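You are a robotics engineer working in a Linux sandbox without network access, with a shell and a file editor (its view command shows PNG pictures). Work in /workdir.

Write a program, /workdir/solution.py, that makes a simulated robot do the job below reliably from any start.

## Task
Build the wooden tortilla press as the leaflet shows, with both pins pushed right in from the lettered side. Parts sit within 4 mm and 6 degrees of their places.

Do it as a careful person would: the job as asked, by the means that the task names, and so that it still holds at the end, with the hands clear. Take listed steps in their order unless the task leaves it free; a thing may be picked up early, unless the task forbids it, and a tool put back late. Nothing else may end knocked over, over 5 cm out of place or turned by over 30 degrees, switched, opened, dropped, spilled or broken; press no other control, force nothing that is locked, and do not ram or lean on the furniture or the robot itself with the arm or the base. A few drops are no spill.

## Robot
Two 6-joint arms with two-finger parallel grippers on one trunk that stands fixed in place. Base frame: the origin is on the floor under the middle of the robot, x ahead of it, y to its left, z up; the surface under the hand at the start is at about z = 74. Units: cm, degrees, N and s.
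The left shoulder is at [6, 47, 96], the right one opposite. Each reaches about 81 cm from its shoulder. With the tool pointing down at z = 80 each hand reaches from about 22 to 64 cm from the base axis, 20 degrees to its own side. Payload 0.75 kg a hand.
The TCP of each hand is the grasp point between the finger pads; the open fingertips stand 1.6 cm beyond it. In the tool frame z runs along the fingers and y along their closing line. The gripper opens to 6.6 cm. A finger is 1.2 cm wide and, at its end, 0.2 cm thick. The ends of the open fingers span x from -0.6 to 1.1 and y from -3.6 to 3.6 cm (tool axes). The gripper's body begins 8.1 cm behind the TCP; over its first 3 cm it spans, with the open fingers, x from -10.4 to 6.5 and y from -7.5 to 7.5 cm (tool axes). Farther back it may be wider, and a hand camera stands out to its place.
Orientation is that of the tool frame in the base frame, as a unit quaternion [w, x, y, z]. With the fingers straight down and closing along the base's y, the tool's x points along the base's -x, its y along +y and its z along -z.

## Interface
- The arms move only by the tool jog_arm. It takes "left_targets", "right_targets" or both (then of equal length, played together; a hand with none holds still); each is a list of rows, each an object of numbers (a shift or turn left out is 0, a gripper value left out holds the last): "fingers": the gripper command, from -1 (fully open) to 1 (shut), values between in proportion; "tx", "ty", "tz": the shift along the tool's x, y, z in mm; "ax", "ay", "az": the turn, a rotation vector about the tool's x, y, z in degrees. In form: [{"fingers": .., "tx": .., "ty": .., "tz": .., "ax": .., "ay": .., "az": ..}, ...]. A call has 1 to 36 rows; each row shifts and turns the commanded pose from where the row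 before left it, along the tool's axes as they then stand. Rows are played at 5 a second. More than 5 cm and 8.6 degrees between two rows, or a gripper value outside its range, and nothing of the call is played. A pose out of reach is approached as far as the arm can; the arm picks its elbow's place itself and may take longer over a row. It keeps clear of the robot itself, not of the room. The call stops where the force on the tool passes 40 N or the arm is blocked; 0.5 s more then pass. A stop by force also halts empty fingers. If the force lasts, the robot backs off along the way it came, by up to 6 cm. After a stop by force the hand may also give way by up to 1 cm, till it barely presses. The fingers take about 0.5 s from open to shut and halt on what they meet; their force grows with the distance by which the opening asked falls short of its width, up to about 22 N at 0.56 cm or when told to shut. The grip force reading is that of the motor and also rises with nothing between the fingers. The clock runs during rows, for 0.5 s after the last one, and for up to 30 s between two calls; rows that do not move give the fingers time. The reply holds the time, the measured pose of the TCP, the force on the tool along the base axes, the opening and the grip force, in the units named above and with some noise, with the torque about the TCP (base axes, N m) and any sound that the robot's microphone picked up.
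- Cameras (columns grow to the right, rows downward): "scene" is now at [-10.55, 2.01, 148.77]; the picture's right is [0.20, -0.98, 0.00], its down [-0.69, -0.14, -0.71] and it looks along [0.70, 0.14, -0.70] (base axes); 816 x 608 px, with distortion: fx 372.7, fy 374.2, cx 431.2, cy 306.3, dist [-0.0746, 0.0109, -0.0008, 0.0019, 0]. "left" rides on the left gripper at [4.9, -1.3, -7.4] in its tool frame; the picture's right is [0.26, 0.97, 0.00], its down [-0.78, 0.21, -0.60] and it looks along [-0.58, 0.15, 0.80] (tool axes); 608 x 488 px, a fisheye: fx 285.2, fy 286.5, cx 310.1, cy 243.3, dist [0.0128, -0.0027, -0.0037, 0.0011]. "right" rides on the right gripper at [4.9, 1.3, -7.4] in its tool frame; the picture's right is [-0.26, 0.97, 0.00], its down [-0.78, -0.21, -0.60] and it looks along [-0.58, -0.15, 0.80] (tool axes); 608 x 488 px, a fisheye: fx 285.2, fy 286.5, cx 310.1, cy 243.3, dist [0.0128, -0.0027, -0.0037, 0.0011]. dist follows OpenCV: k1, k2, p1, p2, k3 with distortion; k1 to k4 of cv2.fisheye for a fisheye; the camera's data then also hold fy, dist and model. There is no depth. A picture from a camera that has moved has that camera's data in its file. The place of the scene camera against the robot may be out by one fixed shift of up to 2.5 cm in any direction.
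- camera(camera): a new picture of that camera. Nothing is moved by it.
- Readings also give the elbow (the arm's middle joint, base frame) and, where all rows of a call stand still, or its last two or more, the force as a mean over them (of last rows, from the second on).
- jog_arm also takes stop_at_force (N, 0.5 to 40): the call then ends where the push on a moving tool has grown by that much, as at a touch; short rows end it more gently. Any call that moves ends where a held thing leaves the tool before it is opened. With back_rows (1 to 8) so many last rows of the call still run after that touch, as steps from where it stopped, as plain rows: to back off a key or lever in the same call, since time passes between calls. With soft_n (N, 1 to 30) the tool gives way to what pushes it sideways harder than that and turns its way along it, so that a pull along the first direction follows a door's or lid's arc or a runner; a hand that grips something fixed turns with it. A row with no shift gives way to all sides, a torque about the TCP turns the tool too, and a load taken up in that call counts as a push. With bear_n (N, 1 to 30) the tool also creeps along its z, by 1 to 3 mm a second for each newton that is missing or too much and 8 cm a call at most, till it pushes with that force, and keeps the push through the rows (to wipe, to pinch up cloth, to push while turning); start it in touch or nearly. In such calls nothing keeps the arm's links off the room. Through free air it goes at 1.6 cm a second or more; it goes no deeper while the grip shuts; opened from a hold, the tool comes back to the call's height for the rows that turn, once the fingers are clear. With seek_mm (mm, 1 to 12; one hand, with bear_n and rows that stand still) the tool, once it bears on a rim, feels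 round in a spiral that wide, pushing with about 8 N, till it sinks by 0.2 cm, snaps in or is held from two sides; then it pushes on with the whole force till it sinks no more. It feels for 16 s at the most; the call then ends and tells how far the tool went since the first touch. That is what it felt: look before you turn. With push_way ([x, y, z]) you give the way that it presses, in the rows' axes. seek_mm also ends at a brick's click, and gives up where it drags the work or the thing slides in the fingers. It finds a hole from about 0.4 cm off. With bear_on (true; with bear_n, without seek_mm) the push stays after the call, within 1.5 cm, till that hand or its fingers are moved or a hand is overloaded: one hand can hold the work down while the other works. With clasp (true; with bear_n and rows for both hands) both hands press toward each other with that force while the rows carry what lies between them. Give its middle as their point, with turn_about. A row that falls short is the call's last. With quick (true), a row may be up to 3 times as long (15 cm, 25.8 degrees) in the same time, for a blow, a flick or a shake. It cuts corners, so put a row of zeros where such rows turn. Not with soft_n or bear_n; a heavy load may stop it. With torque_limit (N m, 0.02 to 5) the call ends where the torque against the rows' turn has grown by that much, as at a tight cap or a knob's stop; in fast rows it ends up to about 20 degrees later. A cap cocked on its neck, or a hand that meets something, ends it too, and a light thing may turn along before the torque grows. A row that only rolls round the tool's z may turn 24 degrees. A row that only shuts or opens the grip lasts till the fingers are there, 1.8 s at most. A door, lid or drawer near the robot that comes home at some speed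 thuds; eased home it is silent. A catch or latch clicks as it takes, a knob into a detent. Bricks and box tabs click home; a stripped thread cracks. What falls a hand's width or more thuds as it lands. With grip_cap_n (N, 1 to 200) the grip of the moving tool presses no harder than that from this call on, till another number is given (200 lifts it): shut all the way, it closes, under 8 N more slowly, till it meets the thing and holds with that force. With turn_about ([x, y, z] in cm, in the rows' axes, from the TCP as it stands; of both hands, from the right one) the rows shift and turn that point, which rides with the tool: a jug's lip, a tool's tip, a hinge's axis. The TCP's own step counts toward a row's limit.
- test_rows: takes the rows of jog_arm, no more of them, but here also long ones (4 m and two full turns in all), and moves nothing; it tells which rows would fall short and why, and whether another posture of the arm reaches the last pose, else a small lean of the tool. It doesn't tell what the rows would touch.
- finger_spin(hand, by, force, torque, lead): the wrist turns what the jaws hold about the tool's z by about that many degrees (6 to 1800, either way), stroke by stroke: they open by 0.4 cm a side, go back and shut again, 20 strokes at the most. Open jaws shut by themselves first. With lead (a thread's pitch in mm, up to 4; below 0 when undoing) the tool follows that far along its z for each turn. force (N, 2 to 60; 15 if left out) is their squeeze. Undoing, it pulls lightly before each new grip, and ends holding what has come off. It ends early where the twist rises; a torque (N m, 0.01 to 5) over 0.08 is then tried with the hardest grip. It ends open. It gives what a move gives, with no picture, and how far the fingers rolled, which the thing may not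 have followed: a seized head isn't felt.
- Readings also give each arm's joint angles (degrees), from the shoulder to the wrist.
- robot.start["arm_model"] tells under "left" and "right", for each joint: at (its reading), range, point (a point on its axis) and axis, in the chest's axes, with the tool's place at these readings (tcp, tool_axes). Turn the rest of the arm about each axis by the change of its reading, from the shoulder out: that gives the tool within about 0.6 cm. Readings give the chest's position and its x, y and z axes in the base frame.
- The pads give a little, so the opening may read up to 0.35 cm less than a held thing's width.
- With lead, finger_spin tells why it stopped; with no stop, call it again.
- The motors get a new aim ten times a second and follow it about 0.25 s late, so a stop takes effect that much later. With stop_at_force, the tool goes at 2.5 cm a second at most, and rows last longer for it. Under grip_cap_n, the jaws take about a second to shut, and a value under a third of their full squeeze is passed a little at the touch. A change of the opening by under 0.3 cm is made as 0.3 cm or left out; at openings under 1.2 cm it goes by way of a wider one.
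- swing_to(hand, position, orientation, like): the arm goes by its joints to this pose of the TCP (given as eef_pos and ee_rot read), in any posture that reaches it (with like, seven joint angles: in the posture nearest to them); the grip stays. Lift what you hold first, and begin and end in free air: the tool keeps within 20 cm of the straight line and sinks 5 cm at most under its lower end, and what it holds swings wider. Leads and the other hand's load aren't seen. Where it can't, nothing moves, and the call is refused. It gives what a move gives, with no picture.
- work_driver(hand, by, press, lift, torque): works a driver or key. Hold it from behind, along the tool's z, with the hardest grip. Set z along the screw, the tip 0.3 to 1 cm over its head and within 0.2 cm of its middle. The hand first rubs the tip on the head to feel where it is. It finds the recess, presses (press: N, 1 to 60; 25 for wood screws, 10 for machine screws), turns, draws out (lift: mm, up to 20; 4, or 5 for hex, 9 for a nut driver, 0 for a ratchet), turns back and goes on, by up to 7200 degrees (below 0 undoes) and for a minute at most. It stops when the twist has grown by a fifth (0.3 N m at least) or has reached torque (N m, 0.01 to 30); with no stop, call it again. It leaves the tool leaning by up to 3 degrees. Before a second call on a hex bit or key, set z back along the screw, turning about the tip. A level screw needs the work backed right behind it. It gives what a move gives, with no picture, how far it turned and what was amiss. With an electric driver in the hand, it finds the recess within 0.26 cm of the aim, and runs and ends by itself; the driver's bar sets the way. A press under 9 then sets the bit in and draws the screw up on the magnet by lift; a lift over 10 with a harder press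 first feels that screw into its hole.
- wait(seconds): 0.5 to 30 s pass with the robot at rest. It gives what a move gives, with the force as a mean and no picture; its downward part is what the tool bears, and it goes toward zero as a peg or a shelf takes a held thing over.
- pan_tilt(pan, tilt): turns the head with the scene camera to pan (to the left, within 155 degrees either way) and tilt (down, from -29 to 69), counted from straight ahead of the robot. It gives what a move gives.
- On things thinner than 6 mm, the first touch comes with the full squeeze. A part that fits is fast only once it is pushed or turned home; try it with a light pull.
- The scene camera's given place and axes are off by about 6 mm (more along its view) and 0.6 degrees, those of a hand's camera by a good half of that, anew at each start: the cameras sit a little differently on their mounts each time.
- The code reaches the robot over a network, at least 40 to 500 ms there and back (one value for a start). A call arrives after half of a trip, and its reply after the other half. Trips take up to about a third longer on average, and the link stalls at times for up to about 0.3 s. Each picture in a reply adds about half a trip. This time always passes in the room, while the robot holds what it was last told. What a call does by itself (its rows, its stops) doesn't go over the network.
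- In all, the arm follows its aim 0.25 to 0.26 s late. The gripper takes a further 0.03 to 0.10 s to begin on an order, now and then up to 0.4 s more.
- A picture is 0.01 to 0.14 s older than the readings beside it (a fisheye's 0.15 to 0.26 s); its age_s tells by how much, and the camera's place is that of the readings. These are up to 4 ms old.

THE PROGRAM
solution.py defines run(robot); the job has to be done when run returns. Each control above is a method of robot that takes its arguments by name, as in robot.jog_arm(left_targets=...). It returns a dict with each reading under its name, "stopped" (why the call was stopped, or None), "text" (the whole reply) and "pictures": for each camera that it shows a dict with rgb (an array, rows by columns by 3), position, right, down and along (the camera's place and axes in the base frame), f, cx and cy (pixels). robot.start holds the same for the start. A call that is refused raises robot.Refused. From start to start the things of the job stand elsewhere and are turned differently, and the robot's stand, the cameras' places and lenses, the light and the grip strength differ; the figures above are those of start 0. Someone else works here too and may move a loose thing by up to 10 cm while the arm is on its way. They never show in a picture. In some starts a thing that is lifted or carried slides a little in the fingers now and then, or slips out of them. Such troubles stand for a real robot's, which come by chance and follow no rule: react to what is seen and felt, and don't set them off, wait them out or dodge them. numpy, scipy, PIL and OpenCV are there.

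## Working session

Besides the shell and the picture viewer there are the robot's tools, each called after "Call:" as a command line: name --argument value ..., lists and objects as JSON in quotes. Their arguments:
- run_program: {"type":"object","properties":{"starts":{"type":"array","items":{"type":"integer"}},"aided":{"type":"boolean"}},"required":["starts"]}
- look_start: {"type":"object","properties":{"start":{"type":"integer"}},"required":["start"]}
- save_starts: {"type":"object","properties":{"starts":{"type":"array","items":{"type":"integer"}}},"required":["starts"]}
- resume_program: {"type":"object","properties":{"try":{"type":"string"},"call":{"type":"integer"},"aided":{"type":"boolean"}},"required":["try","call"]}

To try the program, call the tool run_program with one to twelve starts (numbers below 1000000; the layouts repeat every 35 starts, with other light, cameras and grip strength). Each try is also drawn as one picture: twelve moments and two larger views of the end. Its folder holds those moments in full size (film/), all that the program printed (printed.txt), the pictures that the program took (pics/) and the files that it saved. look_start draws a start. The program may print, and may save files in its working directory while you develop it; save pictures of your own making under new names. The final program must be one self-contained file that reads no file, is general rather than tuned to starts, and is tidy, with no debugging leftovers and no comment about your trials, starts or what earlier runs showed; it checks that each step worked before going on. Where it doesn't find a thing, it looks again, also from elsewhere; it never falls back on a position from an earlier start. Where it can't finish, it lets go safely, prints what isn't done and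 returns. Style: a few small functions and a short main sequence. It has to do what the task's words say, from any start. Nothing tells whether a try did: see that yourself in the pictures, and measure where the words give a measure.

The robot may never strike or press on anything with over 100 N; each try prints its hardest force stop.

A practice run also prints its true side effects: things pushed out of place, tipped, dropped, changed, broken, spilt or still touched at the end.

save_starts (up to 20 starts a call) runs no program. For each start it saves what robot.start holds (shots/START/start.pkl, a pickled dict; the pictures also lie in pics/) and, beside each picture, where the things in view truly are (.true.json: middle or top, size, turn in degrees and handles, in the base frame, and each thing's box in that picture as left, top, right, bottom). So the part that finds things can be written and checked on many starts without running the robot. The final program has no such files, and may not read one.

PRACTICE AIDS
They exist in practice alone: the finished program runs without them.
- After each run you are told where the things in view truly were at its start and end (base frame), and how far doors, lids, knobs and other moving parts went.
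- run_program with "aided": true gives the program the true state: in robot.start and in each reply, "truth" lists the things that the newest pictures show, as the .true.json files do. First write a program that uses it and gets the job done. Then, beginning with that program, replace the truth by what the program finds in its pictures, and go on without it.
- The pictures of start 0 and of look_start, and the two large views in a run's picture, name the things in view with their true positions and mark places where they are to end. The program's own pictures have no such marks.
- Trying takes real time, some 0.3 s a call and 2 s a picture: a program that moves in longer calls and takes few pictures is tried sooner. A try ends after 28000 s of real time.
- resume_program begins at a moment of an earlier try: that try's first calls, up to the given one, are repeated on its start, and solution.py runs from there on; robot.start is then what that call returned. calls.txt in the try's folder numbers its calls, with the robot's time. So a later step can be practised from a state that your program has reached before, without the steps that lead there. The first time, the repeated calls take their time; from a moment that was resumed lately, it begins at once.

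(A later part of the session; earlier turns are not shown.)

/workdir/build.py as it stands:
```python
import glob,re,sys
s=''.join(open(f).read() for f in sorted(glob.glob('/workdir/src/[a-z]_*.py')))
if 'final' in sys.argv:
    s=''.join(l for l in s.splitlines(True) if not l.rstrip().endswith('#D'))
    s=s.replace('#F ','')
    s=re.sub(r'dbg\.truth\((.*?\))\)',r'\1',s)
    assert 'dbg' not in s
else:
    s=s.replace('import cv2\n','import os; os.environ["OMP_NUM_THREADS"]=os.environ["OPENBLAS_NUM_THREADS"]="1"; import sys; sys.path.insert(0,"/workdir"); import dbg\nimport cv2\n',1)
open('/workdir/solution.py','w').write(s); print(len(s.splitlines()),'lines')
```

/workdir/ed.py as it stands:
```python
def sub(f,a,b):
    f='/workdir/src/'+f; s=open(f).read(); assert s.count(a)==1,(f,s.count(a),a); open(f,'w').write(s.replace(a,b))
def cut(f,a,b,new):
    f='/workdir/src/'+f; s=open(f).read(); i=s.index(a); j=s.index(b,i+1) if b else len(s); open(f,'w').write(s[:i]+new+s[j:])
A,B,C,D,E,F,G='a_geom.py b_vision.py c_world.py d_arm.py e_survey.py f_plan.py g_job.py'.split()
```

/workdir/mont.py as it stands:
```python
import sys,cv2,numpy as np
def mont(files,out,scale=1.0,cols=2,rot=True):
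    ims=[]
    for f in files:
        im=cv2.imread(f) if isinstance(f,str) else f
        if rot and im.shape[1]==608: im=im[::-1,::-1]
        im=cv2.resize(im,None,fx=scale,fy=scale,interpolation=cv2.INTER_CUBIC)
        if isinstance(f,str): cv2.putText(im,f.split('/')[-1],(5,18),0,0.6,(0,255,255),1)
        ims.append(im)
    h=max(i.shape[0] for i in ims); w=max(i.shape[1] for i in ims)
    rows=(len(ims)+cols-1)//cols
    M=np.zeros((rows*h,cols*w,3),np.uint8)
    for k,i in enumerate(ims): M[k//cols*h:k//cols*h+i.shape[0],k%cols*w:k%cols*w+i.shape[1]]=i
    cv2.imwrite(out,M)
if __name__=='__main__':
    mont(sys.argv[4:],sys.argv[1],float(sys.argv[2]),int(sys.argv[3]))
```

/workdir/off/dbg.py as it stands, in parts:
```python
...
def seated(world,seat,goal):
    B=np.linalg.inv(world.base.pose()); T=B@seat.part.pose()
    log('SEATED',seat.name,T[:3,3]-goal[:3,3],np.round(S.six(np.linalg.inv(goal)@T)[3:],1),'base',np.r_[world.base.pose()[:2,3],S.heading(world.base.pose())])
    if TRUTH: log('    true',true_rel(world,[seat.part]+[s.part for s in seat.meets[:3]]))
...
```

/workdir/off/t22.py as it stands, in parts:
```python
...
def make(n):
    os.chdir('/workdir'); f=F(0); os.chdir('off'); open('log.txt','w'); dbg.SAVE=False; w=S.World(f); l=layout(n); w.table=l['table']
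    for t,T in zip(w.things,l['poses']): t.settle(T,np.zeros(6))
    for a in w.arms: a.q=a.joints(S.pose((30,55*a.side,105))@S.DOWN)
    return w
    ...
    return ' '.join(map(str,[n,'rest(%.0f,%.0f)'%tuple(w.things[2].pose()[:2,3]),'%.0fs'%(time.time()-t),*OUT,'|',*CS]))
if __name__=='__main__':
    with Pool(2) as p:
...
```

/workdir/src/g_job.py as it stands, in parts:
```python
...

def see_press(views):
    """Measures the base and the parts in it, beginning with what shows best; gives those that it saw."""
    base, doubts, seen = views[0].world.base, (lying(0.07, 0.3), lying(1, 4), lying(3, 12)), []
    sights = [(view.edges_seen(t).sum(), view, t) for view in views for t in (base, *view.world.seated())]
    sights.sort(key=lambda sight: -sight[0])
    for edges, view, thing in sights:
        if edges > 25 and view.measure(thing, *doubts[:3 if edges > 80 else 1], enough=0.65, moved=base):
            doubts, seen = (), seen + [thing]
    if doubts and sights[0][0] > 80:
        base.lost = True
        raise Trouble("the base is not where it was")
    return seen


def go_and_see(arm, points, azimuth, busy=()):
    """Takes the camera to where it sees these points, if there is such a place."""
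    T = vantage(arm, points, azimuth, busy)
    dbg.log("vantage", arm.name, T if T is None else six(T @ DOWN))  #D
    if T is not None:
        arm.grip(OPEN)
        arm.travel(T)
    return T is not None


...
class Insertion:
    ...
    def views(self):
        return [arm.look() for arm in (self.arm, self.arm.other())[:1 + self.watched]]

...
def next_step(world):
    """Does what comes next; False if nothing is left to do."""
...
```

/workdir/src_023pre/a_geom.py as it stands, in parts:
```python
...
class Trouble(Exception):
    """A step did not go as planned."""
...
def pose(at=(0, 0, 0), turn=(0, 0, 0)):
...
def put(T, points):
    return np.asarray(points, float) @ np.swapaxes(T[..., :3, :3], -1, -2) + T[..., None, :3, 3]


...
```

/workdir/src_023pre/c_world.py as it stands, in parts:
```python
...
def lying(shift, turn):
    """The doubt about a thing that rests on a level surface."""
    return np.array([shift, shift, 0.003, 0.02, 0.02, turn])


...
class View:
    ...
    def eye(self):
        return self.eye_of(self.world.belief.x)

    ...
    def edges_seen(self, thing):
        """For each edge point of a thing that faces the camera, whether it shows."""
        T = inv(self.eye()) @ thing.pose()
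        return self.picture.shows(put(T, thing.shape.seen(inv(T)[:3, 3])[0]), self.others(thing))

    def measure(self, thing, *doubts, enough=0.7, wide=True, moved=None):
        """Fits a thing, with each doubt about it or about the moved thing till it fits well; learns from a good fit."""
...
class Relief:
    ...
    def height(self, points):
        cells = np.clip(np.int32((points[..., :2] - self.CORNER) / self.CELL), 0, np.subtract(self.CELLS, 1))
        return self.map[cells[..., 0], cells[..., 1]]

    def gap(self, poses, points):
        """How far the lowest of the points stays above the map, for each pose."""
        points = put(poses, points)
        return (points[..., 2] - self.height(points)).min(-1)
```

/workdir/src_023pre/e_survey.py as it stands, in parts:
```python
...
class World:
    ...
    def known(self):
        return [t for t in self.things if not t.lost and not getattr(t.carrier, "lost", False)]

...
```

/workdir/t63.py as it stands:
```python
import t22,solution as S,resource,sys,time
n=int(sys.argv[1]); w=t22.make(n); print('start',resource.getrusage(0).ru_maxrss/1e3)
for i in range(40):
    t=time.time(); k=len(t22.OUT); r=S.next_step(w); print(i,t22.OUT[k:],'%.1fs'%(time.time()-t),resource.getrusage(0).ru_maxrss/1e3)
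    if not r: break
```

```bash
cd /workdir && for s in 67 70 71 72 73 74 75 76 77 78 79; do echo == $s; grep -A1 INSPECT runs/023_start$s/log.txt | tail -2 | cut -c1-420; grep -E "TROUBLE|CAUGHT|poke|real s" runs/023_start$s/log.txt | cut -c1-110; done
```

```text
== 67
1281.0 INSPECT short1 0.46 short2 0.54 tall1 0.58 tall2 0.19 plate 0.42 pin1 0.55 lever 0.37 pin2 0.18
1281.0     true sh -9.85 3.22 4.90 (e -0.09 0.06 -0.09) y-1 t1 | sh -9.96 -3.10 4.80 (e -0.04 0.03 0.04) y0 t0 | ta 9.79 3.24 6.30 (e 0.04 0.14 -0.05) y0 t2 | ta 9.75 -3.20 6.20 (e 0.10 0.11 0.06) y0 t0 | pl -1.84 -0.02 5.40 (e -0.01 0.07 -0.05) y-1 t0 | pi -9.95 -0.65 6.40 (e -0.05 0.12 0.06) y-1 t90 | le -1.63 0.04 9.30 (e 0.03 0.10 -0.00) y1 t0 | pi 9.78 -0.65 9.30 (e -0.01 0.11 -0.01) y0 t91
 378.1   CAUGHT short post 2 0.80
 439.0   CAUGHT tall post 1 2.80
 452.2   CAUGHT tall post 1 2.80
 751.4   CAUGHT pin 1 8.30
 808.3 poke pin 1 [-0.12 -6.01 -0.23] ('left', array([  1.28, -12.37,  11.67]))
 845.9 poke pin 1 [-0.12 -2.48 -0.  ] ('left', array([  18.31,    1.86, -167.5 ]))
 940.8 TROUBLE the lever is not where it was
1007.8   CAUGHT lever 2.30
1114.8   CAUGHT pin 2 8.30
1149.1 poke lever [-0.14  0.26  0.02] ('left', array([-26.55,  16.36,   6.87]))
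1178.6 poke pin 2 [ 0.08 -5.97 -0.05] ('right', array([  1.31, -12.61,  11.8 ]))
1212.3 poke pin 2 [-0.02 -2.54 -0.11] ('right', array([  1.33, -12.64,  11.71]))
1286.9 real s 2680.89
== 70
1194.0 INSPECT short1 0.36 short2 0.37 tall1 0.55 tall2 0.64 plate 0.57 pin1 0.38 lever 0.53 pin2 0.56
1194.0     true sh -9.81 3.33 4.80 (e 0.02 -0.05 -0.00) y-1 t0 | sh -9.86 -2.99 4.80 (e -0.01 -0.03 0.02) y0 t0 | ta 9.76 3.28 6.30 (e 0.08 0.09 -0.03) y0 t2 | ta 9.97 -3.17 6.20 (e 0.07 0.12 0.07) y0 t0 | pl -1.61 0.11 5.40 (e 0.06 0.06 -0.03) y-1 t0 | pi -9.84 -0.46 6.40 (e 0.05 0.01 0.06) y-1 t90 | le -1.49 0.04 9.30 (e 0.10 0.09 -0.00) y1 t0 | pi 9.89 -0.68 9.30 (e 0.10 0.17 0.06) y1 t91
 217.2   CAUGHT short post 1 2.80
 229.5   CAUGHT short post 1 2.80
 313.9   CAUGHT short post 2 2.80
 326.5   CAUGHT short post 2 2.80
 344.3   CAUGHT short post 2 0.80
 348.4   CAUGHT short post 2 0.80
 351.5 TROUBLE short post 2 sticks
 362.0 poke short post 2 [-2.84 -0.02 -0.13] ('left', array([ -19.07,  -13.4 , -109.08]))
 541.1   CAUGHT plate 7.50
 558.7   CAUGHT plate 7.50
 584.0   CAUGHT plate 2.50
 629.3 poke short post 2 [-0.4   0.15 -0.06] ('left', array([-38.71,  10.29,  60.37]))
 722.8 poke pin 1 [-0.25 -6.02 -0.16] ('left', array([ -1.93, -12.08, -20.36]))
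 753.9 poke pin 1 [-0.03 -2.46 -0.12] ('left', array([ 21.21, -24.12, -24.27]))
 884.7 TROUBLE the lever is not where it was
1065.5 poke pin 2 [ 0.12 -5.68 -0.13] ('left', array([ -1.99, -12.11, -20.34]))
1095.2 poke tall post 2 [0.22 0.04 0.03] ()
1095.2 poke tall post 2 [0.22 0.04 0.03] ()
1095.2 poke tall post 2 [0.22 0.04 0.03] ()
1095.2 poke tall post 2 [0.22 0.04 0.03] ()
1095.2 poke lever [0.16 0.24 0.  ] ('left', array([  2.05,  11.54, -18.29]))
1128.0 poke pin 2 [ 0.17 -3.19 -0.23] ('left', array([ -1.8 , -12.24, -18.4 ]))
1200.3 real s 2679.06
== 71
 973.0 INSPECT short1 0.31 short2 0.20 tall1 0.63 tall2 0.18 plate 0.34 pin1 2.40 lever 0.29 pin2 0.20
 973.0     true sh -9.84 3.08 4.90 (e -0.02 0.18 -0.07) y0 t0 | sh -9.82 -3.20 4.80 (e -0.03 0.11 0.04) y0 t0 | ta 9.75 3.42 6.30 (e 0.12 -0.03 -0.03) y1 t2 | ta 9.84 -3.08 6.20 (e 0.02 -0.04 0.07) y0 t0 | pl -1.71 0.07 5.40 (e -0.01 0.06 -0.03) y0 t0 | pi -9.84 -0.77 6.40 (e -0.07 1.12 0.05) y1 t90 | le -1.53 -0.06 9.30 (e 0.01 0.08 -0.00) y2 t0 | pi 9.84 -0.55 9.30 (e -0.02 -0.00 0.06) y0 t91
 584.7 poke pin 1 [-0.09 -6.15 -0.52] ('left', array([  0.83, -12.1 ,   6.38]))
 616.5 poke pin 1 [-0.05 -2.62 -0.07] ('left', array([  0.83, -12.08,   6.61]))
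 766.4 poke tall post 2 [0.21 0.08 0.04] ('right', array([ 29.09,  32.61, -79.76]))
 847.2 poke lever [-0.04  0.38 -0.  ] ('left', array([ -17.82,   -1.29, -169.29]))
 880.9 poke pin 2 [ 0.07 -5.8  -0.16] ('right', array([  1.19, -12.02,   9.77]))
 911.0 poke pin 2 [-0.02 -2.41 -0.09] ('right', array([  1.25, -12.08,   9.91]))
 978.7 real s 2303.80
== 72
 937.0 INSPECT short1 0.36 short2 0.34 tall1 0.55 tall2 0.38 plate 0.49 pin1 0.38 lever 0.25 pin2 0.14
 937.0     true sh -9.77 3.32 4.80 (e -0.12 -0.07 -0.02) y0 t0 | sh -9.84 -3.02 4.80 (e -0.03 -0.02 0.00) y0 t0 | ta 9.88 3.32 6.30 (e -0.00 0.03 -0.03) y0 t2 | ta 9.89 -3.13 6.20 (e 0.04 -0.01 0.09) y0 t0 | pl -1.69 0.21 5.40 (e 0.05 -0.03 -0.03) y0 t0 | pi -9.82 -0.41 6.40 (e -0.03 -0.08 0.01) y0 t90 | le -1.50 0.08 9.30 (e -0.01 0.01 -0.00) y1 t0 | pi 9.89 -0.71 9.30 (e -0.03 0.11 -0.00) y0 t91
 407.7 TROUBLE the plate is not where it was
 494.8   CAUGHT plate 2.50
 624.1 poke pin 1 [-0.06 -6.01 -0.18] ('left', array([  0.82, -12.27,   6.15]))
 662.1 poke pin 1 [-0.04 -2.48 -0.23] ('left', array([  30.69,    1.82, -171.34]))
 831.5 poke pin 2 [ 0.09 -5.91 -0.15] ('right', array([  0.84, -12.27,   5.91]))
 863.5 poke pin 2 [ 0.05 -2.92 -0.13] ('right', array([  45.66,    2.79, -168.09]))
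 942.4 real s 2337.13
== 73
 951.4 INSPECT short1 0.43 short2 0.38 tall1 0.28 tall2 0.16 plate 0.41 pin1 0.37 lever 0.39 pin2 0.12
 951.4     true sh -9.84 3.37 4.90 (e -0.06 -0.08 -0.08) y-1 t1 | sh -9.90 -3.05 4.80 (e -0.02 -0.01 0.01) y0 t0 | ta 9.81 3.16 6.30 (e -0.05 0.10 -0.04) y0 t1 | ta 9.76 -3.16 6.20 (e -0.01 0.04 0.07) y0 t0 | pl -1.69 0.15 5.40 (e -0.00 0.01 -0.03) y-1 t0 | pi -9.88 -0.44 6.50 (e -0.01 -0.08 -0.09) y0 t90 | le -1.49 0.13 9.30 (e -0.03 0.02 0.00) y0 t0 | pi 9.78 -0.65 9.20 (e 0.00 0.10 0.11) y-1 t90
 224.3   CAUGHT short post 1 2.80
 416.4 TROUBLE the left arm was stopped: stopped in row 6 (left hand): the held thing left the tool; the comma
 577.8 poke pin 1 [-0.05 -6.35 -0.22] ('left', array([  0.51, -12.18,   4.81]))
 609.2 poke pin 1 [-0.11 -2.7  -0.21] ('left', array([  0.54, -12.19,   4.75]))
 854.1 poke pin 2 [-0.04 -5.79 -0.11] ('right', array([  0.72, -12.27,   4.69]))
 883.6 poke pin 2 [-0.02 -2.7  -0.06] ('right', array([  45.93,    2.29, -169.3 ]))
 956.6 real s 2296.55
== 74
1083.3 INSPECT short1 0.42 short2 0.54 tall1 0.65 tall2 0.42 plate 0.37 pin1 0.48 lever 0.58 pin2 0.32
1083.3     true sh -9.88 3.25 4.80 (e -0.01 0.04 0.03) y-1 t0 | sh -9.85 -3.05 4.80 (e -0.12 0.04 0.02) y0 t0 | ta 9.86 3.37 6.30 (e 0.05 0.01 -0.04) y0 t2 | ta 9.95 -3.13 6.20 (e -0.01 0.07 0.07) y0 t0 | pl -1.77 0.04 5.40 (e 0.02 0.09 -0.04) y-1 t0 | pi -9.91 -0.48 6.40 (e -0.02 0.02 0.06) y0 t90 | le -1.48 0.12 9.30 (e 0.03 0.09 -0.01) y1 t0 | pi 9.91 -0.66 9.30 (e -0.01 0.14 -0.02) y0 t91
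 199.1   CAUGHT short post 1 0.80
 247.5 TROUBLE the left arm was stopped: stopped in row 10 (left hand): the held thing left the tool; the comm
 292.1   CAUGHT short post 2 0.80
 342.6   CAUGHT tall post 1 2.80
 464.1   CAUGHT tall post 2 2.80
 480.4   CAUGHT tall post 2 0.80
 560.9   CAUGHT plate 7.50
 572.8   CAUGHT plate 7.50
 605.5   CAUGHT plate 2.50
 720.1 poke pin 1 [-0.03 -5.99 -0.15] ('left', array([ -1.76, -12.13, -17.28]))
 751.4 poke pin 1 [-0.08 -2.56 -0.16] ('left', array([ -1.75, -12.11, -17.21]))
 952.0 poke pin 2 [ 0.04 -6.05 -0.11] ('left', array([ -1.77, -12.13, -17.42]))
 986.2 poke pin 2 [ 0.01 -4.26 -0.25] ('left', array([ -1.52, -12.19, -15.04]))
1019.3 poke pin 2 [ 0.05 -1.83 -0.02] ('left', array([ -1.5 , -12.24, -15.02]))
1089.2 real s 2534.71
== 75
 974.2 INSPECT short1 0.40 short2 0.41 tall1 0.50 tall2 0.19 plate 0.62 pin1 0.63 lever 0.25 pin2 0.07
 974.2     true sh -9.79 3.29 4.90 (e -0.13 -0.06 -0.11) y-1 t0 | sh -9.83 -3.02 4.80 (e -0.10 -0.04 0.03) y-1 t0 | ta 9.86 3.32 6.30 (e -0.09 0.02 -0.02) y0 t2 | ta 9.80 -3.19 6.20 (e -0.08 0.05 0.06) y0 t0 | pl -1.80 0.13 5.40 (e -0.06 0.06 -0.04) y-1 t0 | pi -9.85 -0.41 6.50 (e -0.16 -0.08 -0.09) y-1 t90 | le -1.50 0.00 9.30 (e 0.00 0.03 -0.00) y1 t0 | pi 9.88 -0.69 9.30 (e -0.09 0.11 0.00) y-1 t91
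 546.0 poke pin 1 [-0.02 -6.14 -0.23] ('left', array([  0.45, -12.24,   2.67]))
 579.2 poke pin 1 [-0.09 -2.78 -0.24] ('left', array([ 25.41, -19.27,  -1.56]))
 837.8 poke pin 2 [-0.08 -5.86 -0.06] ('right', array([  0.34, -12.28,   2.37]))
 869.8 poke pin 2 [-0.01 -2.24 -0.09] ('right', array([  0.46, -12.33,   2.69]))
 900.9 poke lever [0.01 0.25 0.01] ('left', array([ -17.87,   -0.05, -176.31]))
 979.5 real s 2175.41
== 76
 888.2 INSPECT short1 0.33 short2 0.29 tall1 0.57 tall2 0.11 plate 0.27 pin1 0.28 lever 0.25 pin2 0.22
 888.2     true sh -9.82 3.13 4.80 (e -0.07 0.08 -0.03) y1 t0 | sh -9.74 -3.14 4.80 (e -0.13 0.07 0.01) y0 t0 | ta 9.80 3.33 6.30 (e -0.00 0.05 -0.02) y0 t2 | ta 9.79 -3.22 6.20 (e 0.02 0.11 0.06) y0 t0 | pl -1.65 0.06 5.40 (e -0.01 0.04 -0.04) y0 t0 | pi -9.75 -0.64 6.40 (e -0.07 0.13 0.04) y0 t90 | le -1.46 0.00 9.30 (e -0.03 0.07 -0.01) y1 t0 | pi 9.81 -0.63 9.30 (e 0.04 0.07 0.07) y0 t91
 567.3 poke pin 1 [ 0.02 -5.92 -0.2 ] ('left', array([  1.91, -11.99,  16.22]))
 602.9 poke pin 1 [ 0.01 -2.36 -0.17] ('left', array([  2.97, -19.96,  16.12]))
 711.9 poke lever [0.1  0.31 0.  ] ('left', array([ -17.04,   -2.34, -162.85]))
 799.4 poke pin 2 [ 0.01 -5.94 -0.13] ('right', array([  1.88, -12.11,  16.28]))
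 828.6 poke pin 2 [ 0.01 -2.58 -0.11] ('right', array([  1.92, -12.14,  16.38]))
 894.2 real s 2058.57
== 77
 980.7 INSPECT short1 0.24 short2 0.34 tall1 0.53 tall2 0.25 plate 0.28 pin1 0.27 lever 0.26 pin2 0.19
 980.7     true sh -9.78 3.22 4.80 (e -0.06 -0.01 -0.01) y0 t0 | sh -9.85 -3.12 4.80 (e 0.00 0.09 0.02) y0 t0 | ta 9.88 3.32 6.30 (e -0.06 0.04 -0.01) y0 t2 | ta 9.79 -3.12 6.20 (e -0.01 0.02 0.08) y0 t0 | pl -1.61 -0.00 5.40 (e 0.00 -0.06 -0.03) y0 t0 | pi -9.74 -0.52 6.40 (e -0.08 0.02 0.14) y0 t90 | le -1.51 -0.02 9.30 (e -0.00 0.08 0.00) y2 t0 | pi 9.80 -0.60 9.30 (e -0.04 0.05 0.04) y0 t91
 622.7 poke pin 1 [ 0.01 -6.03 -0.2 ] ('left', array([  0.66, -12.34,   4.28]))
 659.9 poke pin 1 [-0.04 -2.72 -0.06] ('left', array([ 25.69, -18.95,   0.09]))
 816.4 poke pin 2 [ 0.01 -6.01 -0.2 ] ('right', array([  0.78, -12.25,   4.36]))
 851.7 poke pin 2 [-0.07 -4.17 -0.3 ] ('right', array([  1.13, -12.27,   7.64]))
 882.7 poke pin 2 [-0.01 -1.7   0.01] ('right', array([  1.14, -12.31,   7.49]))
 913.1 poke lever [-0.04  0.47 -0.  ] ('left', array([ -17.4 ,   -0.57, -171.64]))
 986.4 real s 2350.13
== 78
1041.2 INSPECT short1 0.29 short2 0.37 tall1 0.48 tall2 0.25 plate 0.38 pin1 0.32 lever 0.43 pin2 0.23
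1041.2     true sh -9.80 3.14 4.80 (e -0.07 0.08 -0.01) y0 t0 | sh -9.82 -3.16 4.80 (e -0.06 0.13 0.01) y0 t0 | ta 9.82 3.26 6.30 (e -0.10 0.06 -0.02) y0 t2 | ta 9.79 -3.24 6.20 (e -0.09 0.11 0.08) y0 t0 | pl -1.60 0.06 5.40 (e -0.02 0.07 -0.03) y-1 t0 | pi -9.83 -0.56 6.40 (e -0.01 0.07 0.05) y0 t90 | le -1.60 0.06 9.30 (e -0.00 0.11 -0.00) y1 t0 | pi 9.78 -0.64 9.30 (e -0.06 0.06 0.04) y0 t91
 480.3 TROUBLE the left arm was stopped: stopped in row 7 (left hand): the held thing left the tool; the comma
 647.8   CAUGHT pin 1 8.30
 684.3 poke pin 1 [-0.17 -6.15 -0.17] ('left', array([  0.42, -12.34,   2.15]))
 718.9 poke pin 1 [ 0.02 -2.54 -0.18] ('left', array([  31.32,    0.87, -175.14]))
 941.4 poke pin 2 [ 0.03 -5.88 -0.14] ('right', array([  0.54, -12.43,   1.94]))
 974.6 poke pin 2 [-0.04 -2.38 -0.15] ('right', array([  0.58, -12.49,   2.08]))
1046.8 real s 2331.12
== 79
1071.8 INSPECT short1 0.50 short2 0.28 tall1 0.56 tall2 0.22 plate 0.34 pin1 0.24 lever 0.35 pin2 0.21
1071.8     true sh -9.90 3.30 4.90 (e -0.03 -0.00 -0.09) y-1 t1 | sh -9.90 -3.10 4.80 (e 0.03 0.03 0.01) y0 t0 | ta 9.80 3.30 6.30 (e -0.00 0.07 -0.02) y0 t2 | ta 9.80 -3.20 6.20 (e 0.06 0.10 0.08) y-0 t0 | pl -1.70 0.10 5.40 (e 0.02 0.02 -0.06) y-1 t0 | pi -9.90 -0.50 6.50 (e 0.06 -0.02 -0.01) y-0 t90 | le -1.60 -0.10 9.30 (e 0.04 0.05 0.01) y2 t0 | pi 9.80 -0.60 9.30 (e 0.02 0.07 0.03) y-0 t91
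 195.5   CAUGHT short post 2 0.80
 272.1   CAUGHT tall post 1 2.80
 524.4 poke tall post 2 [0.26 0.07 0.03] ('right', array([ 15.54, -16.02,  88.61]))
 632.0 poke pin 1 [-0.14 -6.06 -0.2 ] ('left', array([ -0.01, -12.24,  -0.42]))
 669.7 poke pin 1 [-0.01 -2.86 -0.  ] ('left', array([ -0.03, -12.27,  -0.64]))
 925.3 poke pin 2 [ 0.04 -5.8  -0.13] ('right', array([  0.08, -12.5 ,  -0.69]))
 965.7 poke lever [-0.09  0.29  0.01] ('left', array([-24.63,  11.31,  -3.3 ]))
 995.8 poke pin 2 [ 0.06 -2.81 -0.19] ('right', array([  0.13, -12.61,  -0.62]))
1078.1 real s 2336.77
```

```bash
cd /workdir && grep -nE " pin [0-9]\.|SEATED|poke|INSPECT|true|CHECK" runs/023_start71/log.txt | awk '$2>575' | cut -c1-230 | grep -v "  true .*le " | head -90
```

```text
716: 584.7 CHECKPOINT
719: 584.7       pic 130 pin 0.94 n 117 e [ 0.05  0.   -0.01  0.    0.02  0.06] sd [0.1  0.06 0.11 0.15 0.15 0.35]
720: 584.7 poke pin 1 [-0.09 -6.15 -0.52] ('left', array([  0.83, -12.1 ,   6.38]))
724: 591.7       pic 131 pin 0.87 n 82 e [ 0.04  0.01 -0.05 -0.06  0.16 -0.05] sd [0.04 0.01 0.07 2.35 1.35 0.25]
736: 611.3       pic 132 pin 0.86 n 66 e [ 1.53 -0.1   0.17 -0.44  0.47  1.43] sd [0.07 0.01 0.11 2.33 2.14 0.45]
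738: 611.3 SEATED pin 1 [ 0.04 -2.62 -0.04] [-0.4  0.5  1.4] base [ 39.15   3.58 -83.35]
739: 611.3     true pi -9.79 -3.19 6.40 (e -0.06 -0.03 0.03) y1 t92 | sh -9.88 -3.08 4.80 (e 0.07 0.00 0.07) y0 t0 | pl -1.71 -0.02 5.40 (e 0.01 0.15 0.00) y0 t0 | sh -9.83 3.14 4.80 (e 0.00 0.13 0.07) y1 t0
740: 616.5 CHECKPOINT
743: 616.5       pic 133 pin 0.94 n 117 e [ 0.01 -0.   -0.02  0.    0.03  0.03] sd [0.1  0.06 0.12 0.16 0.16 0.35]
744: 616.5 poke pin 1 [-0.05 -2.62 -0.07] ('left', array([  0.83, -12.08,   6.61]))
748: 623.5       pic 134 pin 0.89 n 55 e [-0.02 -0.   -0.   -0.18  0.26 -0.13] sd [0.05 0.01 0.08 2.27 1.95 0.35]
760: 640.6       pic 135 pin 0.76 n 41 e [ 2.15  0.05  0.02 -0.03 -0.06  0.03] sd [0.07 0.03 0.1  1.16 1.14 1.08]
762: 640.6 SEATED pin 1 [-0.03  1.23  0.  ] [-0.  -0.1  0. ] base [ 39.11   3.62 -83.31]
763: 640.6     true pi -9.92 -0.67 6.50 (e 0.09 1.30 0.01) y0 t91 | sh -9.89 -3.18 4.80 (e 0.07 0.11 0.06) y0 t0 | pl -1.80 0.09 5.40 (e 0.11 0.10 -0.00) y0 t0 | sh -9.91 3.25 4.90 (e 0.09 0.07 -0.03) y0 t1
764: 645.6 CHECKPOINT
767: 645.6       pic 136 pin 0.94 n 117 e [ 0.01 -0.01 -0.02  0.    0.03  0.02] sd [0.1  0.06 0.12 0.16 0.16 0.35]
790: 692.9 CHECKPOINT
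793: 692.9       pic 144 pin 0.94 n 117 e [ 0.02  0.05 -0.02  0.    0.03 -0.  ] sd [0.1  0.06 0.12 0.17 0.17 0.35]
813: 730.4       pic 149 pin 0.65 n 27 e [-0.    0.   -0.01 -0.03 -0.09 -0.06] sd [0.08 0.04 0.09 1.16 1.13 1.06]
828: 733.7       pic 151 pin 0.71 n 27 e [ 0.    0.02  0.   -0.   -0.07  0.01] sd [0.08 0.04 0.08 1.15 1.13 1.06]
845: 738.8       pic 153 pin 0.67 n 27 e [-0.    0.02 -0.02 -0.01 -0.11 -0.02] sd [0.07 0.04 0.08 1.15 1.12 1.05]
858: 741.3       pic 155 pin 0.64 n 27 e [ 0.    0.01  0.01  0.   -0.01  0.05] sd [0.07 0.04 0.07 1.15 1.11 1.04]
870: 743.8       pic 157 pin 0.62 n 27 e [-0.01  0.01 -0.01 -0.01 -0.04  0.02] sd [0.07 0.04 0.07 1.15 1.11 1.03]
881: 746.5       pic 159 pin 0.70 n 27 e [-0.01  0.02 -0.02 -0.   -0.05  0.08] sd [0.07 0.04 0.07 1.15 1.11 1.03]
893: 748.6       pic 161 pin 0.70 n 27 e [-0.01  0.01 -0.02 -0.01 -0.08 -0.03] sd [0.07 0.03 0.07 1.15 1.11 1.02]
911: 753.9       pic 163 pin 0.68 n 27 e [-0.01  0.   -0.   -0.   -0.05  0.12] sd [0.07 0.03 0.07 1.15 1.1  1.01]
912: 753.9 SEATED lever [0.06 0.17 0.01] [ 0.  -0.  -0.4] base [ 39.18   3.59 -83.44]
914: 766.4 CHECKPOINT
916: 766.4       pic 164 pin 0.94 n 117 e [ 0.02 -0.02 -0.02 -0.    0.03  0.01] sd [0.11 0.07 0.14 0.17 0.17 0.35]
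917: 766.4 poke tall post 2 [0.21 0.08 0.04] ('right', array([ 29.09,  32.61, -79.76]))
934: 788.3 SEATED tall post 2 [-0.06  0.11  0.01] [ 0.1 -0.1  0.9] base [ 39.34   3.78 -81.6 ]
935: 788.3     true ta 9.93 -4.41 6.20 (e -0.21 1.36 0.06) y-3 t0
936: 793.4 CHECKPOINT
938: 793.4       pic 167 pin 0.94 n 117 e [ 0.02 -0.02 -0.02 -0.    0.03  0.03] sd [0.12 0.07 0.15 0.18 0.17 0.35]
940: 799.0       pic 168 pin 0.92 n 116 e [ 0.04  0.1   0.    0.01 -0.08  0.24] sd [0.02 0.01 0.05 0.21 0.18 0.12]
941: 801.0       pic 169 pin 0.91 n 113 e [-0.06 -0.03 -0.03 -0.01 -0.03  0.07] sd [0.02 0.01 0.04 0.21 0.17 0.11]
945: 807.6 gripped pin 2.03 2.20
946: 809.5       pic 170 pin 0.90 n 111 e [ 0.03  0.01 -0.   -0.06 -0.04  0.45] sd [0.02 0.01 0.04 1.02 0.28 0.1 ]
955: 820.7       pic 172 pin 0.91 n 98 e [-0.12  0.03 -0.01  0.02 -0.17 -0.06] sd [0.04 0.06 0.05 1.05 0.34 0.31]
968: 825.1       pic 174 pin 0.92 n 85 e [-0.04  0.   -0.03 -0.02 -0.   -0.02] sd [0.05 0.06 0.05 1.07 0.37 0.35]
979: 827.5       pic 176 pin 0.92 n 73 e [-0.02  0.   -0.02 -0.02 -0.09 -0.07] sd [0.06 0.06 0.05 1.09 0.44 0.4 ]
990: 830.0       pic 178 pin 0.92 n 63 e [-0.02 -0.   -0.02 -0.02 -0.04 -0.06] sd [0.06 0.06 0.05 1.11 0.5  0.44]
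1001: 832.4       pic 180 pin 0.91 n 54 e [-0.   -0.02  0.01 -0.02  0.23  0.  ] sd [0.06 0.07 0.05 1.12 0.58 0.48]
1008: 837.4       pic 181 pin 0.94 n 84 e [ 0.24 -0.17 -0.33  0.95 -0.71  1.71] sd [0.03 0.01 0.09 2.27 1.49 0.25]
1009: 837.4       pic 182 pin 0.94 n 81 e [-0.04  0.03  0.    0.6  -1.81  0.07] sd [0.03 0.05 0.04 2.24 0.55 0.29]
1015: 837.4 SEATED pin 2 [ 0.19 -5.78 -0.32] [ 1.6 -2.5  1.8] base [ 39.5    4.26 -80.2 ]
1017: 847.2 CHECKPOINT
1019: 847.2 poke lever [-0.04  0.38 -0.  ] ('left', array([ -17.82,   -1.29, -169.29]))
1036: 871.8 SEATED lever [-0.06 -0.03  0.  ] [-0.   0.   1.7] base [ 39.59   4.13 -80.18]
1038: 880.9 CHECKPOINT
1040: 880.9 poke pin 2 [ 0.07 -5.8  -0.16] ('right', array([  1.19, -12.02,   9.77]))
1044: 888.0       pic 187 pin 0.92 n 81 e [-0.06  0.1   0.01  0.42  0.1  -0.5 ] sd [0.03 0.01 0.05 2.13 0.55 0.18]
1056: 905.8       pic 188 pin 0.94 n 68 e [ 1.53  0.09  0.07  0.24  0.48 -0.13] sd [0.06 0.01 0.11 2.33 2.11 0.46]
1059: 905.8 SEATED pin 2 [-0.03 -2.41 -0.06] [ 0.2  0.4 -0.2] base [ 39.6    4.12 -80.03]
1061: 911.0 CHECKPOINT
1063: 911.0 poke pin 2 [-0.02 -2.41 -0.09] ('right', array([  1.25, -12.08,   9.91]))
1067: 918.0       pic 190 pin 0.94 n 56 e [-0.03 -0.02  0.01  0.13  0.39 -0.05] sd [0.05 0.01 0.08 2.25 1.91 0.35]
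1082: 936.2       pic 191 pin 0.95 n 44 e [ 1.    0.02  0.02  0.01  0.06 -0.25] sd [0.05 0.02 0.1  1.12 1.1  0.85]
1084: 936.2 SEATED pin 2 [-0.02  0.14 -0.  ] [ 0.   0.1 -0.3] base [ 39.6    4.09 -80.04]
1086: 941.4 CHECKPOINT
1094: 948.4       pic 193 pin 0.71 n 26 e [-0.28 -0.02 -0.01 -0.04 -0.13  0.1 ] sd [0.06 0.03 0.08 1.29 1.24 1.09]
1103: 955.5       pic 194 pin 0.92 n 39 e [-0.06 -0.12  0.   -0.03 -0.65  0.8 ] sd [0.06 0.08 0.07 1.26 0.72 0.79]
1109: 967.0       pic 195 pin 0.92 n 39 e [-0.01  0.08 -0.01 -0.07 -0.07 -0.21] sd [0.04 0.02 0.05 1.26 0.67 0.66]
1117: 973.0       pic 196 pin 0.35 n 35 e [-0.06  0.01  0.08  0.02 -0.05  0.11] sd [0.04 0.04 0.04 1.3  0.78 0.92]
1120: 973.0       pic 196 pin 0.95 n 29 e [ 0.   -0.03  0.04 -0.03 -0.    0.01] sd [0.01 0.02 0.02 1.25 0.51 0.4 ]
1121: 973.0 INSPECT short1 0.31 short2 0.20 tall1 0.63 tall2 0.18 plate 0.34 pin1 2.40 lever 0.29 pin2 0.20
1122: 973.0     true sh -9.84 3.08 4.90 (e -0.02 0.18 -0.07) y0 t0 | sh -9.82 -3.20 4.80 (e -0.03 0.11 0.04) y0 t0 | ta 9.75 3.42 6.30 (e 0.12 -0.03 -0.03) y1 t2 | ta 9.84 -3.08 6.20 (e 0.02 -0.04 0.07) y0 t0 | pl -1.71 0.07 5.40 
1123: 978.7 CHECKPOINT
```

```bash
cd /workdir && cat m.sh; SC=0.5 COLS=3 ./m.sh 023_start71 135 149 193 194 195 196
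```

```text
#!/bin/bash
# m.sh RUN n n n ... -> tmp/v.jpg
r=$1; shift; fs=""; for n in "$@"; do fs="$fs runs/$r/d/$(printf %03d $n).jpg"; done
python3 mont.py tmp/v.jpg ${SC:-0.6} ${COLS:-2} $fs
```

View /workdir/tmp/v.jpg

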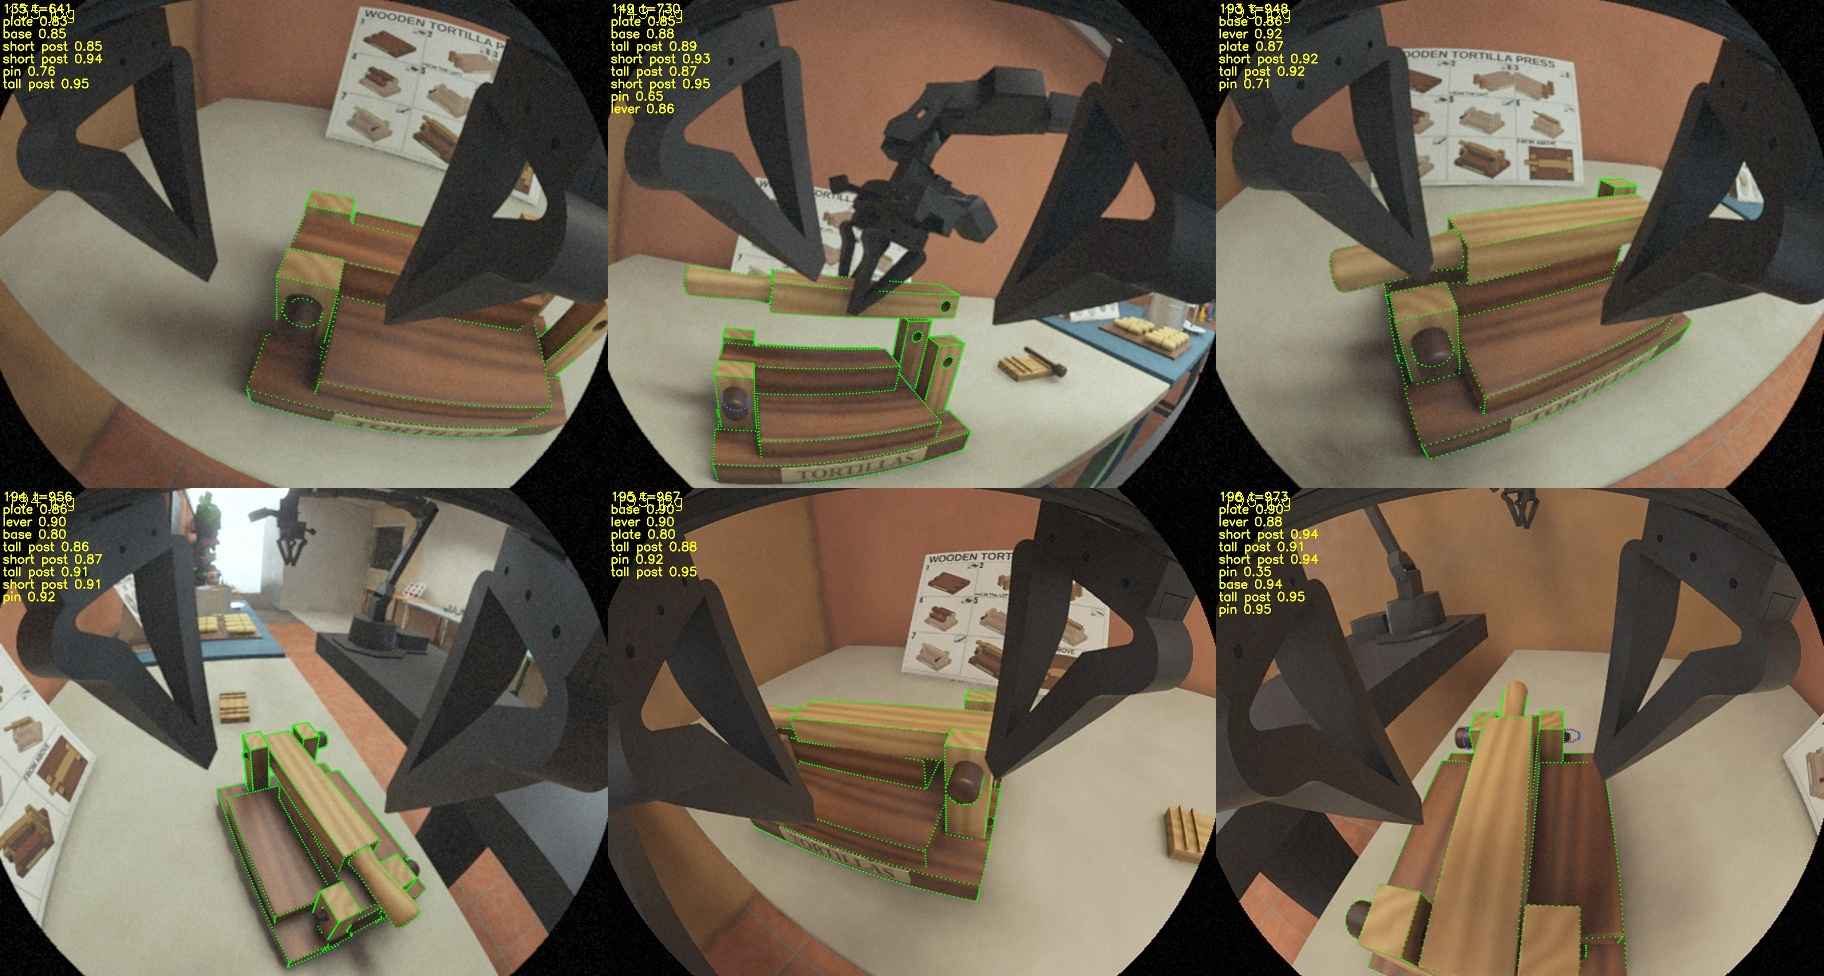

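```bash
cd /workdir && python3 - <<'E'
from ed import *
sub(C,'''        points = put(poses, points)
        return (points[..., 2] - self.height(points)).min(-1)
''','''        batches = np.array_split(poses.reshape(-1, 4, 4), poses.size * len(points) // 1000000 + 1)
        gaps = [(placed[..., 2] - self.height(placed)).min(-1) for placed in (put(T, points) for T in batches)]
        return np.concatenate(gaps).reshape(poses.shape[:-2])
''')
cut(G,'def see_press(','def go_and_see(','''def see_press(views):
    """Measures the base and the parts in it, beginning with what shows best; gives those that it saw."""
    base, seen = views[0].world.base, []
    shifts, slides = (lying(0.07, 0.3), lying(1, 4), lying(3, 12)), np.outer([0, 1.5], np.eye(6)[1])
    sights = [(view.edges_seen(t).sum(), view, t) for view in views for t in (base, *view.world.seated())]
    sights.sort(key=lambda sight: -sight[0])
    for edges, view, thing in sights:
        doubts = slides[:1 + (thing.kind == "pin")] if seen else shifts[:3 if edges > 80 else 1]
        if edges > 25 and view.measure(thing, *doubts, enough=0.65, moved=thing if seen else base):
            seen.append(thing)
    if not seen and sights[0][0] > 80:
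        base.lost = True
        raise Trouble("the base is not where it was")
    return seen


''')
E
python3 build.py; python3 t63.py 28; grep -nE "TROUBLE" -B12 runs/023_start67/log.txt | cut -c1-200 | head -40
```

```text
1789 lines
start 118.468
0 [] 0.0s 118.468
1 ['H:s/l'] 8.5s 224.684
2 ['D:ba/l(44,19,-117)'] 7.6s 230.388
3 [] 6.6s 239.808
4 [] 0.1s 239.808
5 [] 0.1s 239.808
6 [] 0.6s 239.808
7 [] 2.0s 239.808
8 [] 0.3s 239.808
9 ['D:le/r(54,8,-118)'] 2.1s 239.808
10 ['D:le/r(56,-4,167)'] 1.8s 239.808
11 ['D:le/l(64,24,107)'] 1.9s 239.808
12 ['D:le/l(60,48,137)'] 2.5s 239.808
13 [] 2.5s 239.808
14 [] 0.7s 239.808
15 [] 0.0s 239.808
16 [] 0.0s 239.808
987- 924.9       pic 174 lever 0.92 n 156 e [ 0.06  0.14 -0.04 -0.   -0.1  -0.77] sd [0.02 0.01 0.03 0.27 0.15 0.05]
988- 924.9   dragged [ 0.13  0.11 -0.   -0.   -0.   -0.89]
989- 929.5 CHECKPOINT
990- 929.5       pic 175 base 0.93 n 243 e [-0.01 -0.03  0.04  0.06 -0.02  0.03] sd [0.02 0.07 0.11 0.16 0.15 0.14]
991- 929.5   label -1 1.52 0.51
992- 929.5       pic 175 pin rest 0.93 n 142 e [ 0.01  0.02 -0.05  0.01  0.02 -0.01] sd [0.04 0.07 0.1  0.16 0.15 0.33]
993- 929.5       pic 175 lever 0.91 n 263 e [-0.24 -0.02  0.02 -0.03 -0.01  0.21] sd [0.1  0.03 0.1  0.15 0.13 0.12]
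994- 929.5       pic 175 pin 0.94 n 115 e [-0.02  0.02 -0.01 -0.    0.03 -0.01] sd [0.08 0.04 0.1  0.16 0.16 0.3 ]
995- 929.5 plan lever here 0.23 best 0.23
996- 929.5 choose lever 0.23 right [ 57.74 -43.84  74.  ] [ 2.28  0.    1.86  0.   20.    0.  ] [-1.55  0.    8.    0.    0.    0.  ]
997- 940.8       pic 176 lever 0.15 n 144 e [ 0.01  0.15 -0.01  0.02  0.04  1.  ] sd [0.17 0.02 0.07 0.2  0.2  0.18]
998- 940.8       pic 176 lever 0.41 n 144 e [-0.94 -4.25  0.01 -0.1   0.01  4.24] sd [0.09 0.02 0.04 0.17 0.19 0.11]
999: 940.8 TROUBLE the lever is not where it was
```

```bash
cd /workdir && cat > t64.py <<'E'
# runs the offline planner for some steps and draws the table from above
import t22,solution as S,sys,time,numpy as np,cv2
def draw(w,title):
    im=np.full((95*4,150*4,3),255,np.uint8); P=lambda p:np.int32(np.c_[(75-p[:,1])*4,(105-p[:,0])*4])
    for side in 1,-1:
        for r in 58,68: cv2.circle(im,tuple(P(np.array([[6,47*side]]))[0].tolist()),r*4,(200,200,200),1)
    (x0,y0),(x1,y1)=w.table; cv2.polylines(im,[P(np.array([[x0,y0],[x0,y1],[x1,y1],[x1,y0]]))],True,(0,0,0))
    for t in w.known():
        for pc in t.shape.pieces: cv2.fillConvexPoly(im,cv2.convexHull(P(S.put(t.pose(),pc))),{'base':(30,60,120),'plate':(60,90,160),'lever':(60,200,230),'pin':(0,0,0),'pin rest':(0,160,0),'leaflet':(180,180,180),'tall post':(255,0,0),'short post':(255,0,255)}[t.kind])
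    cv2.putText(im,title,(5,20),0,0.6,(0,0,0),1); return im
def one(a):
    n,steps=map(int,a.split(':')); w=t22.make(n); t22.OUT.clear(); L=[]; S.dbg.log=lambda *a:L.append(' '.join('%.2f'%x if isinstance(x,float) else str(x) for x in a)); first=draw(w,str(n))
    try:
        for i in range(steps):
            if not S.next_step(w): break
    except S.Trouble as e: L.append('TROUBLE '+str(e))
    return np.hstack([first,draw(w,'%d after'%n)]),'== %d %s\n'%(n,' '.join(t22.OUT))+'\n'.join(l[:170] for l in L[-5:] if 'vantage' not in l)
if __name__=='__main__':
    from multiprocessing import Pool
    R=Pool(2).map(one,sys.argv[1:],1); cv2.imwrite('/workdir/tmp/v.jpg',np.vstack([r[0] for r in R])); print('\n'.join(r[1] for r in R))
E
time python3 t64.py 47:12 74:5 40:30 56:30
```

```text
== 47 H:t/r D:ba/l(40,9,-93) H:p/r H:p/r H:p/r H:p/r
choose plate 0.05 left [54.63 39.93 74.  ] [ -1.09   0.     4.23 -15.69   0.   179.32] [ 0.  -0.   2.8 -0.   0.   0. ]
hop pin right 2.21 2.47 [ 47.6  -15.75] [ 43.6  -15.75] [ -1.5   0.    0.7   0.   -0.  180. ]
hop pin right 1.92 1.96 [ 43.6  -15.75] [ 43.6  -15.75] [-0.7   0.    0.73  0.   -5.    0.  ]
hop pin right 1.92 1.96 [ 43.6  -15.75] [ 43.6  -15.75] [-0.7   0.    0.73  0.   -5.    0.  ]
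hop pin right 1.92 1.96 [ 43.6  -15.75] [ 43.6  -15.75] [-0.7   0.    0.73  0.   -5.    0.  ]
== 74 H:s/l H:s/l H:s/l H:s/l
  onward inf
hop short post left 20.00 inf [35.92 45.14] [35.92 45.14] [ 0.4  0.   6.2  0.  -0.   0. ]
plan base here inf best 1.76
  onward inf
hop short post left 20.00 inf [35.92 45.14] [35.92 45.14] [ 0.4  0.   6.2  0.  -0.   0. ]
== 40 D:ba/l(41,5,-96) H:t/r D:pl/l(50,45,-129)
choose plate 0.35 left [49.66 45.5  74.  ] [ -1.08   0.     4.16 -31.26   0.   177.27] [ 0.   0.   2.8 -0.  -0.   0. ]
choose pin 1 1.32 right [ 54.03 -17.15  76.2 ] [-0.7  -0.19  0.71 14.99 -4.97 -0.65] [-9.8  -4.25  6.5  11.77 11.77 89.44]
plan lever here 9.32 best 0.32
  onward 9.32
TROUBLE the lever is out of reach
== 56 D:pl/l(49,32,-104) D:ba/r(42,0,-76)
  onward 3.54
drag base right [-10.25   0.     3.     0.    30.     0.  ] [47.6  -9.81 89.49] [ 41.6    0.19 -75.51] 14
plan base here 1.97 best 1.67
choose short post 1 0.00 left [35.78 29.5  73.95] [ 0.4  0.   6.2  0.  -0.   0. ] [-9.8   3.15  1.2   0.    0.    0.  ]
TROUBLE the short post can't be moved to a better place
real	0m49.983s
user	1m30.046s
sys	0m3.304s
```

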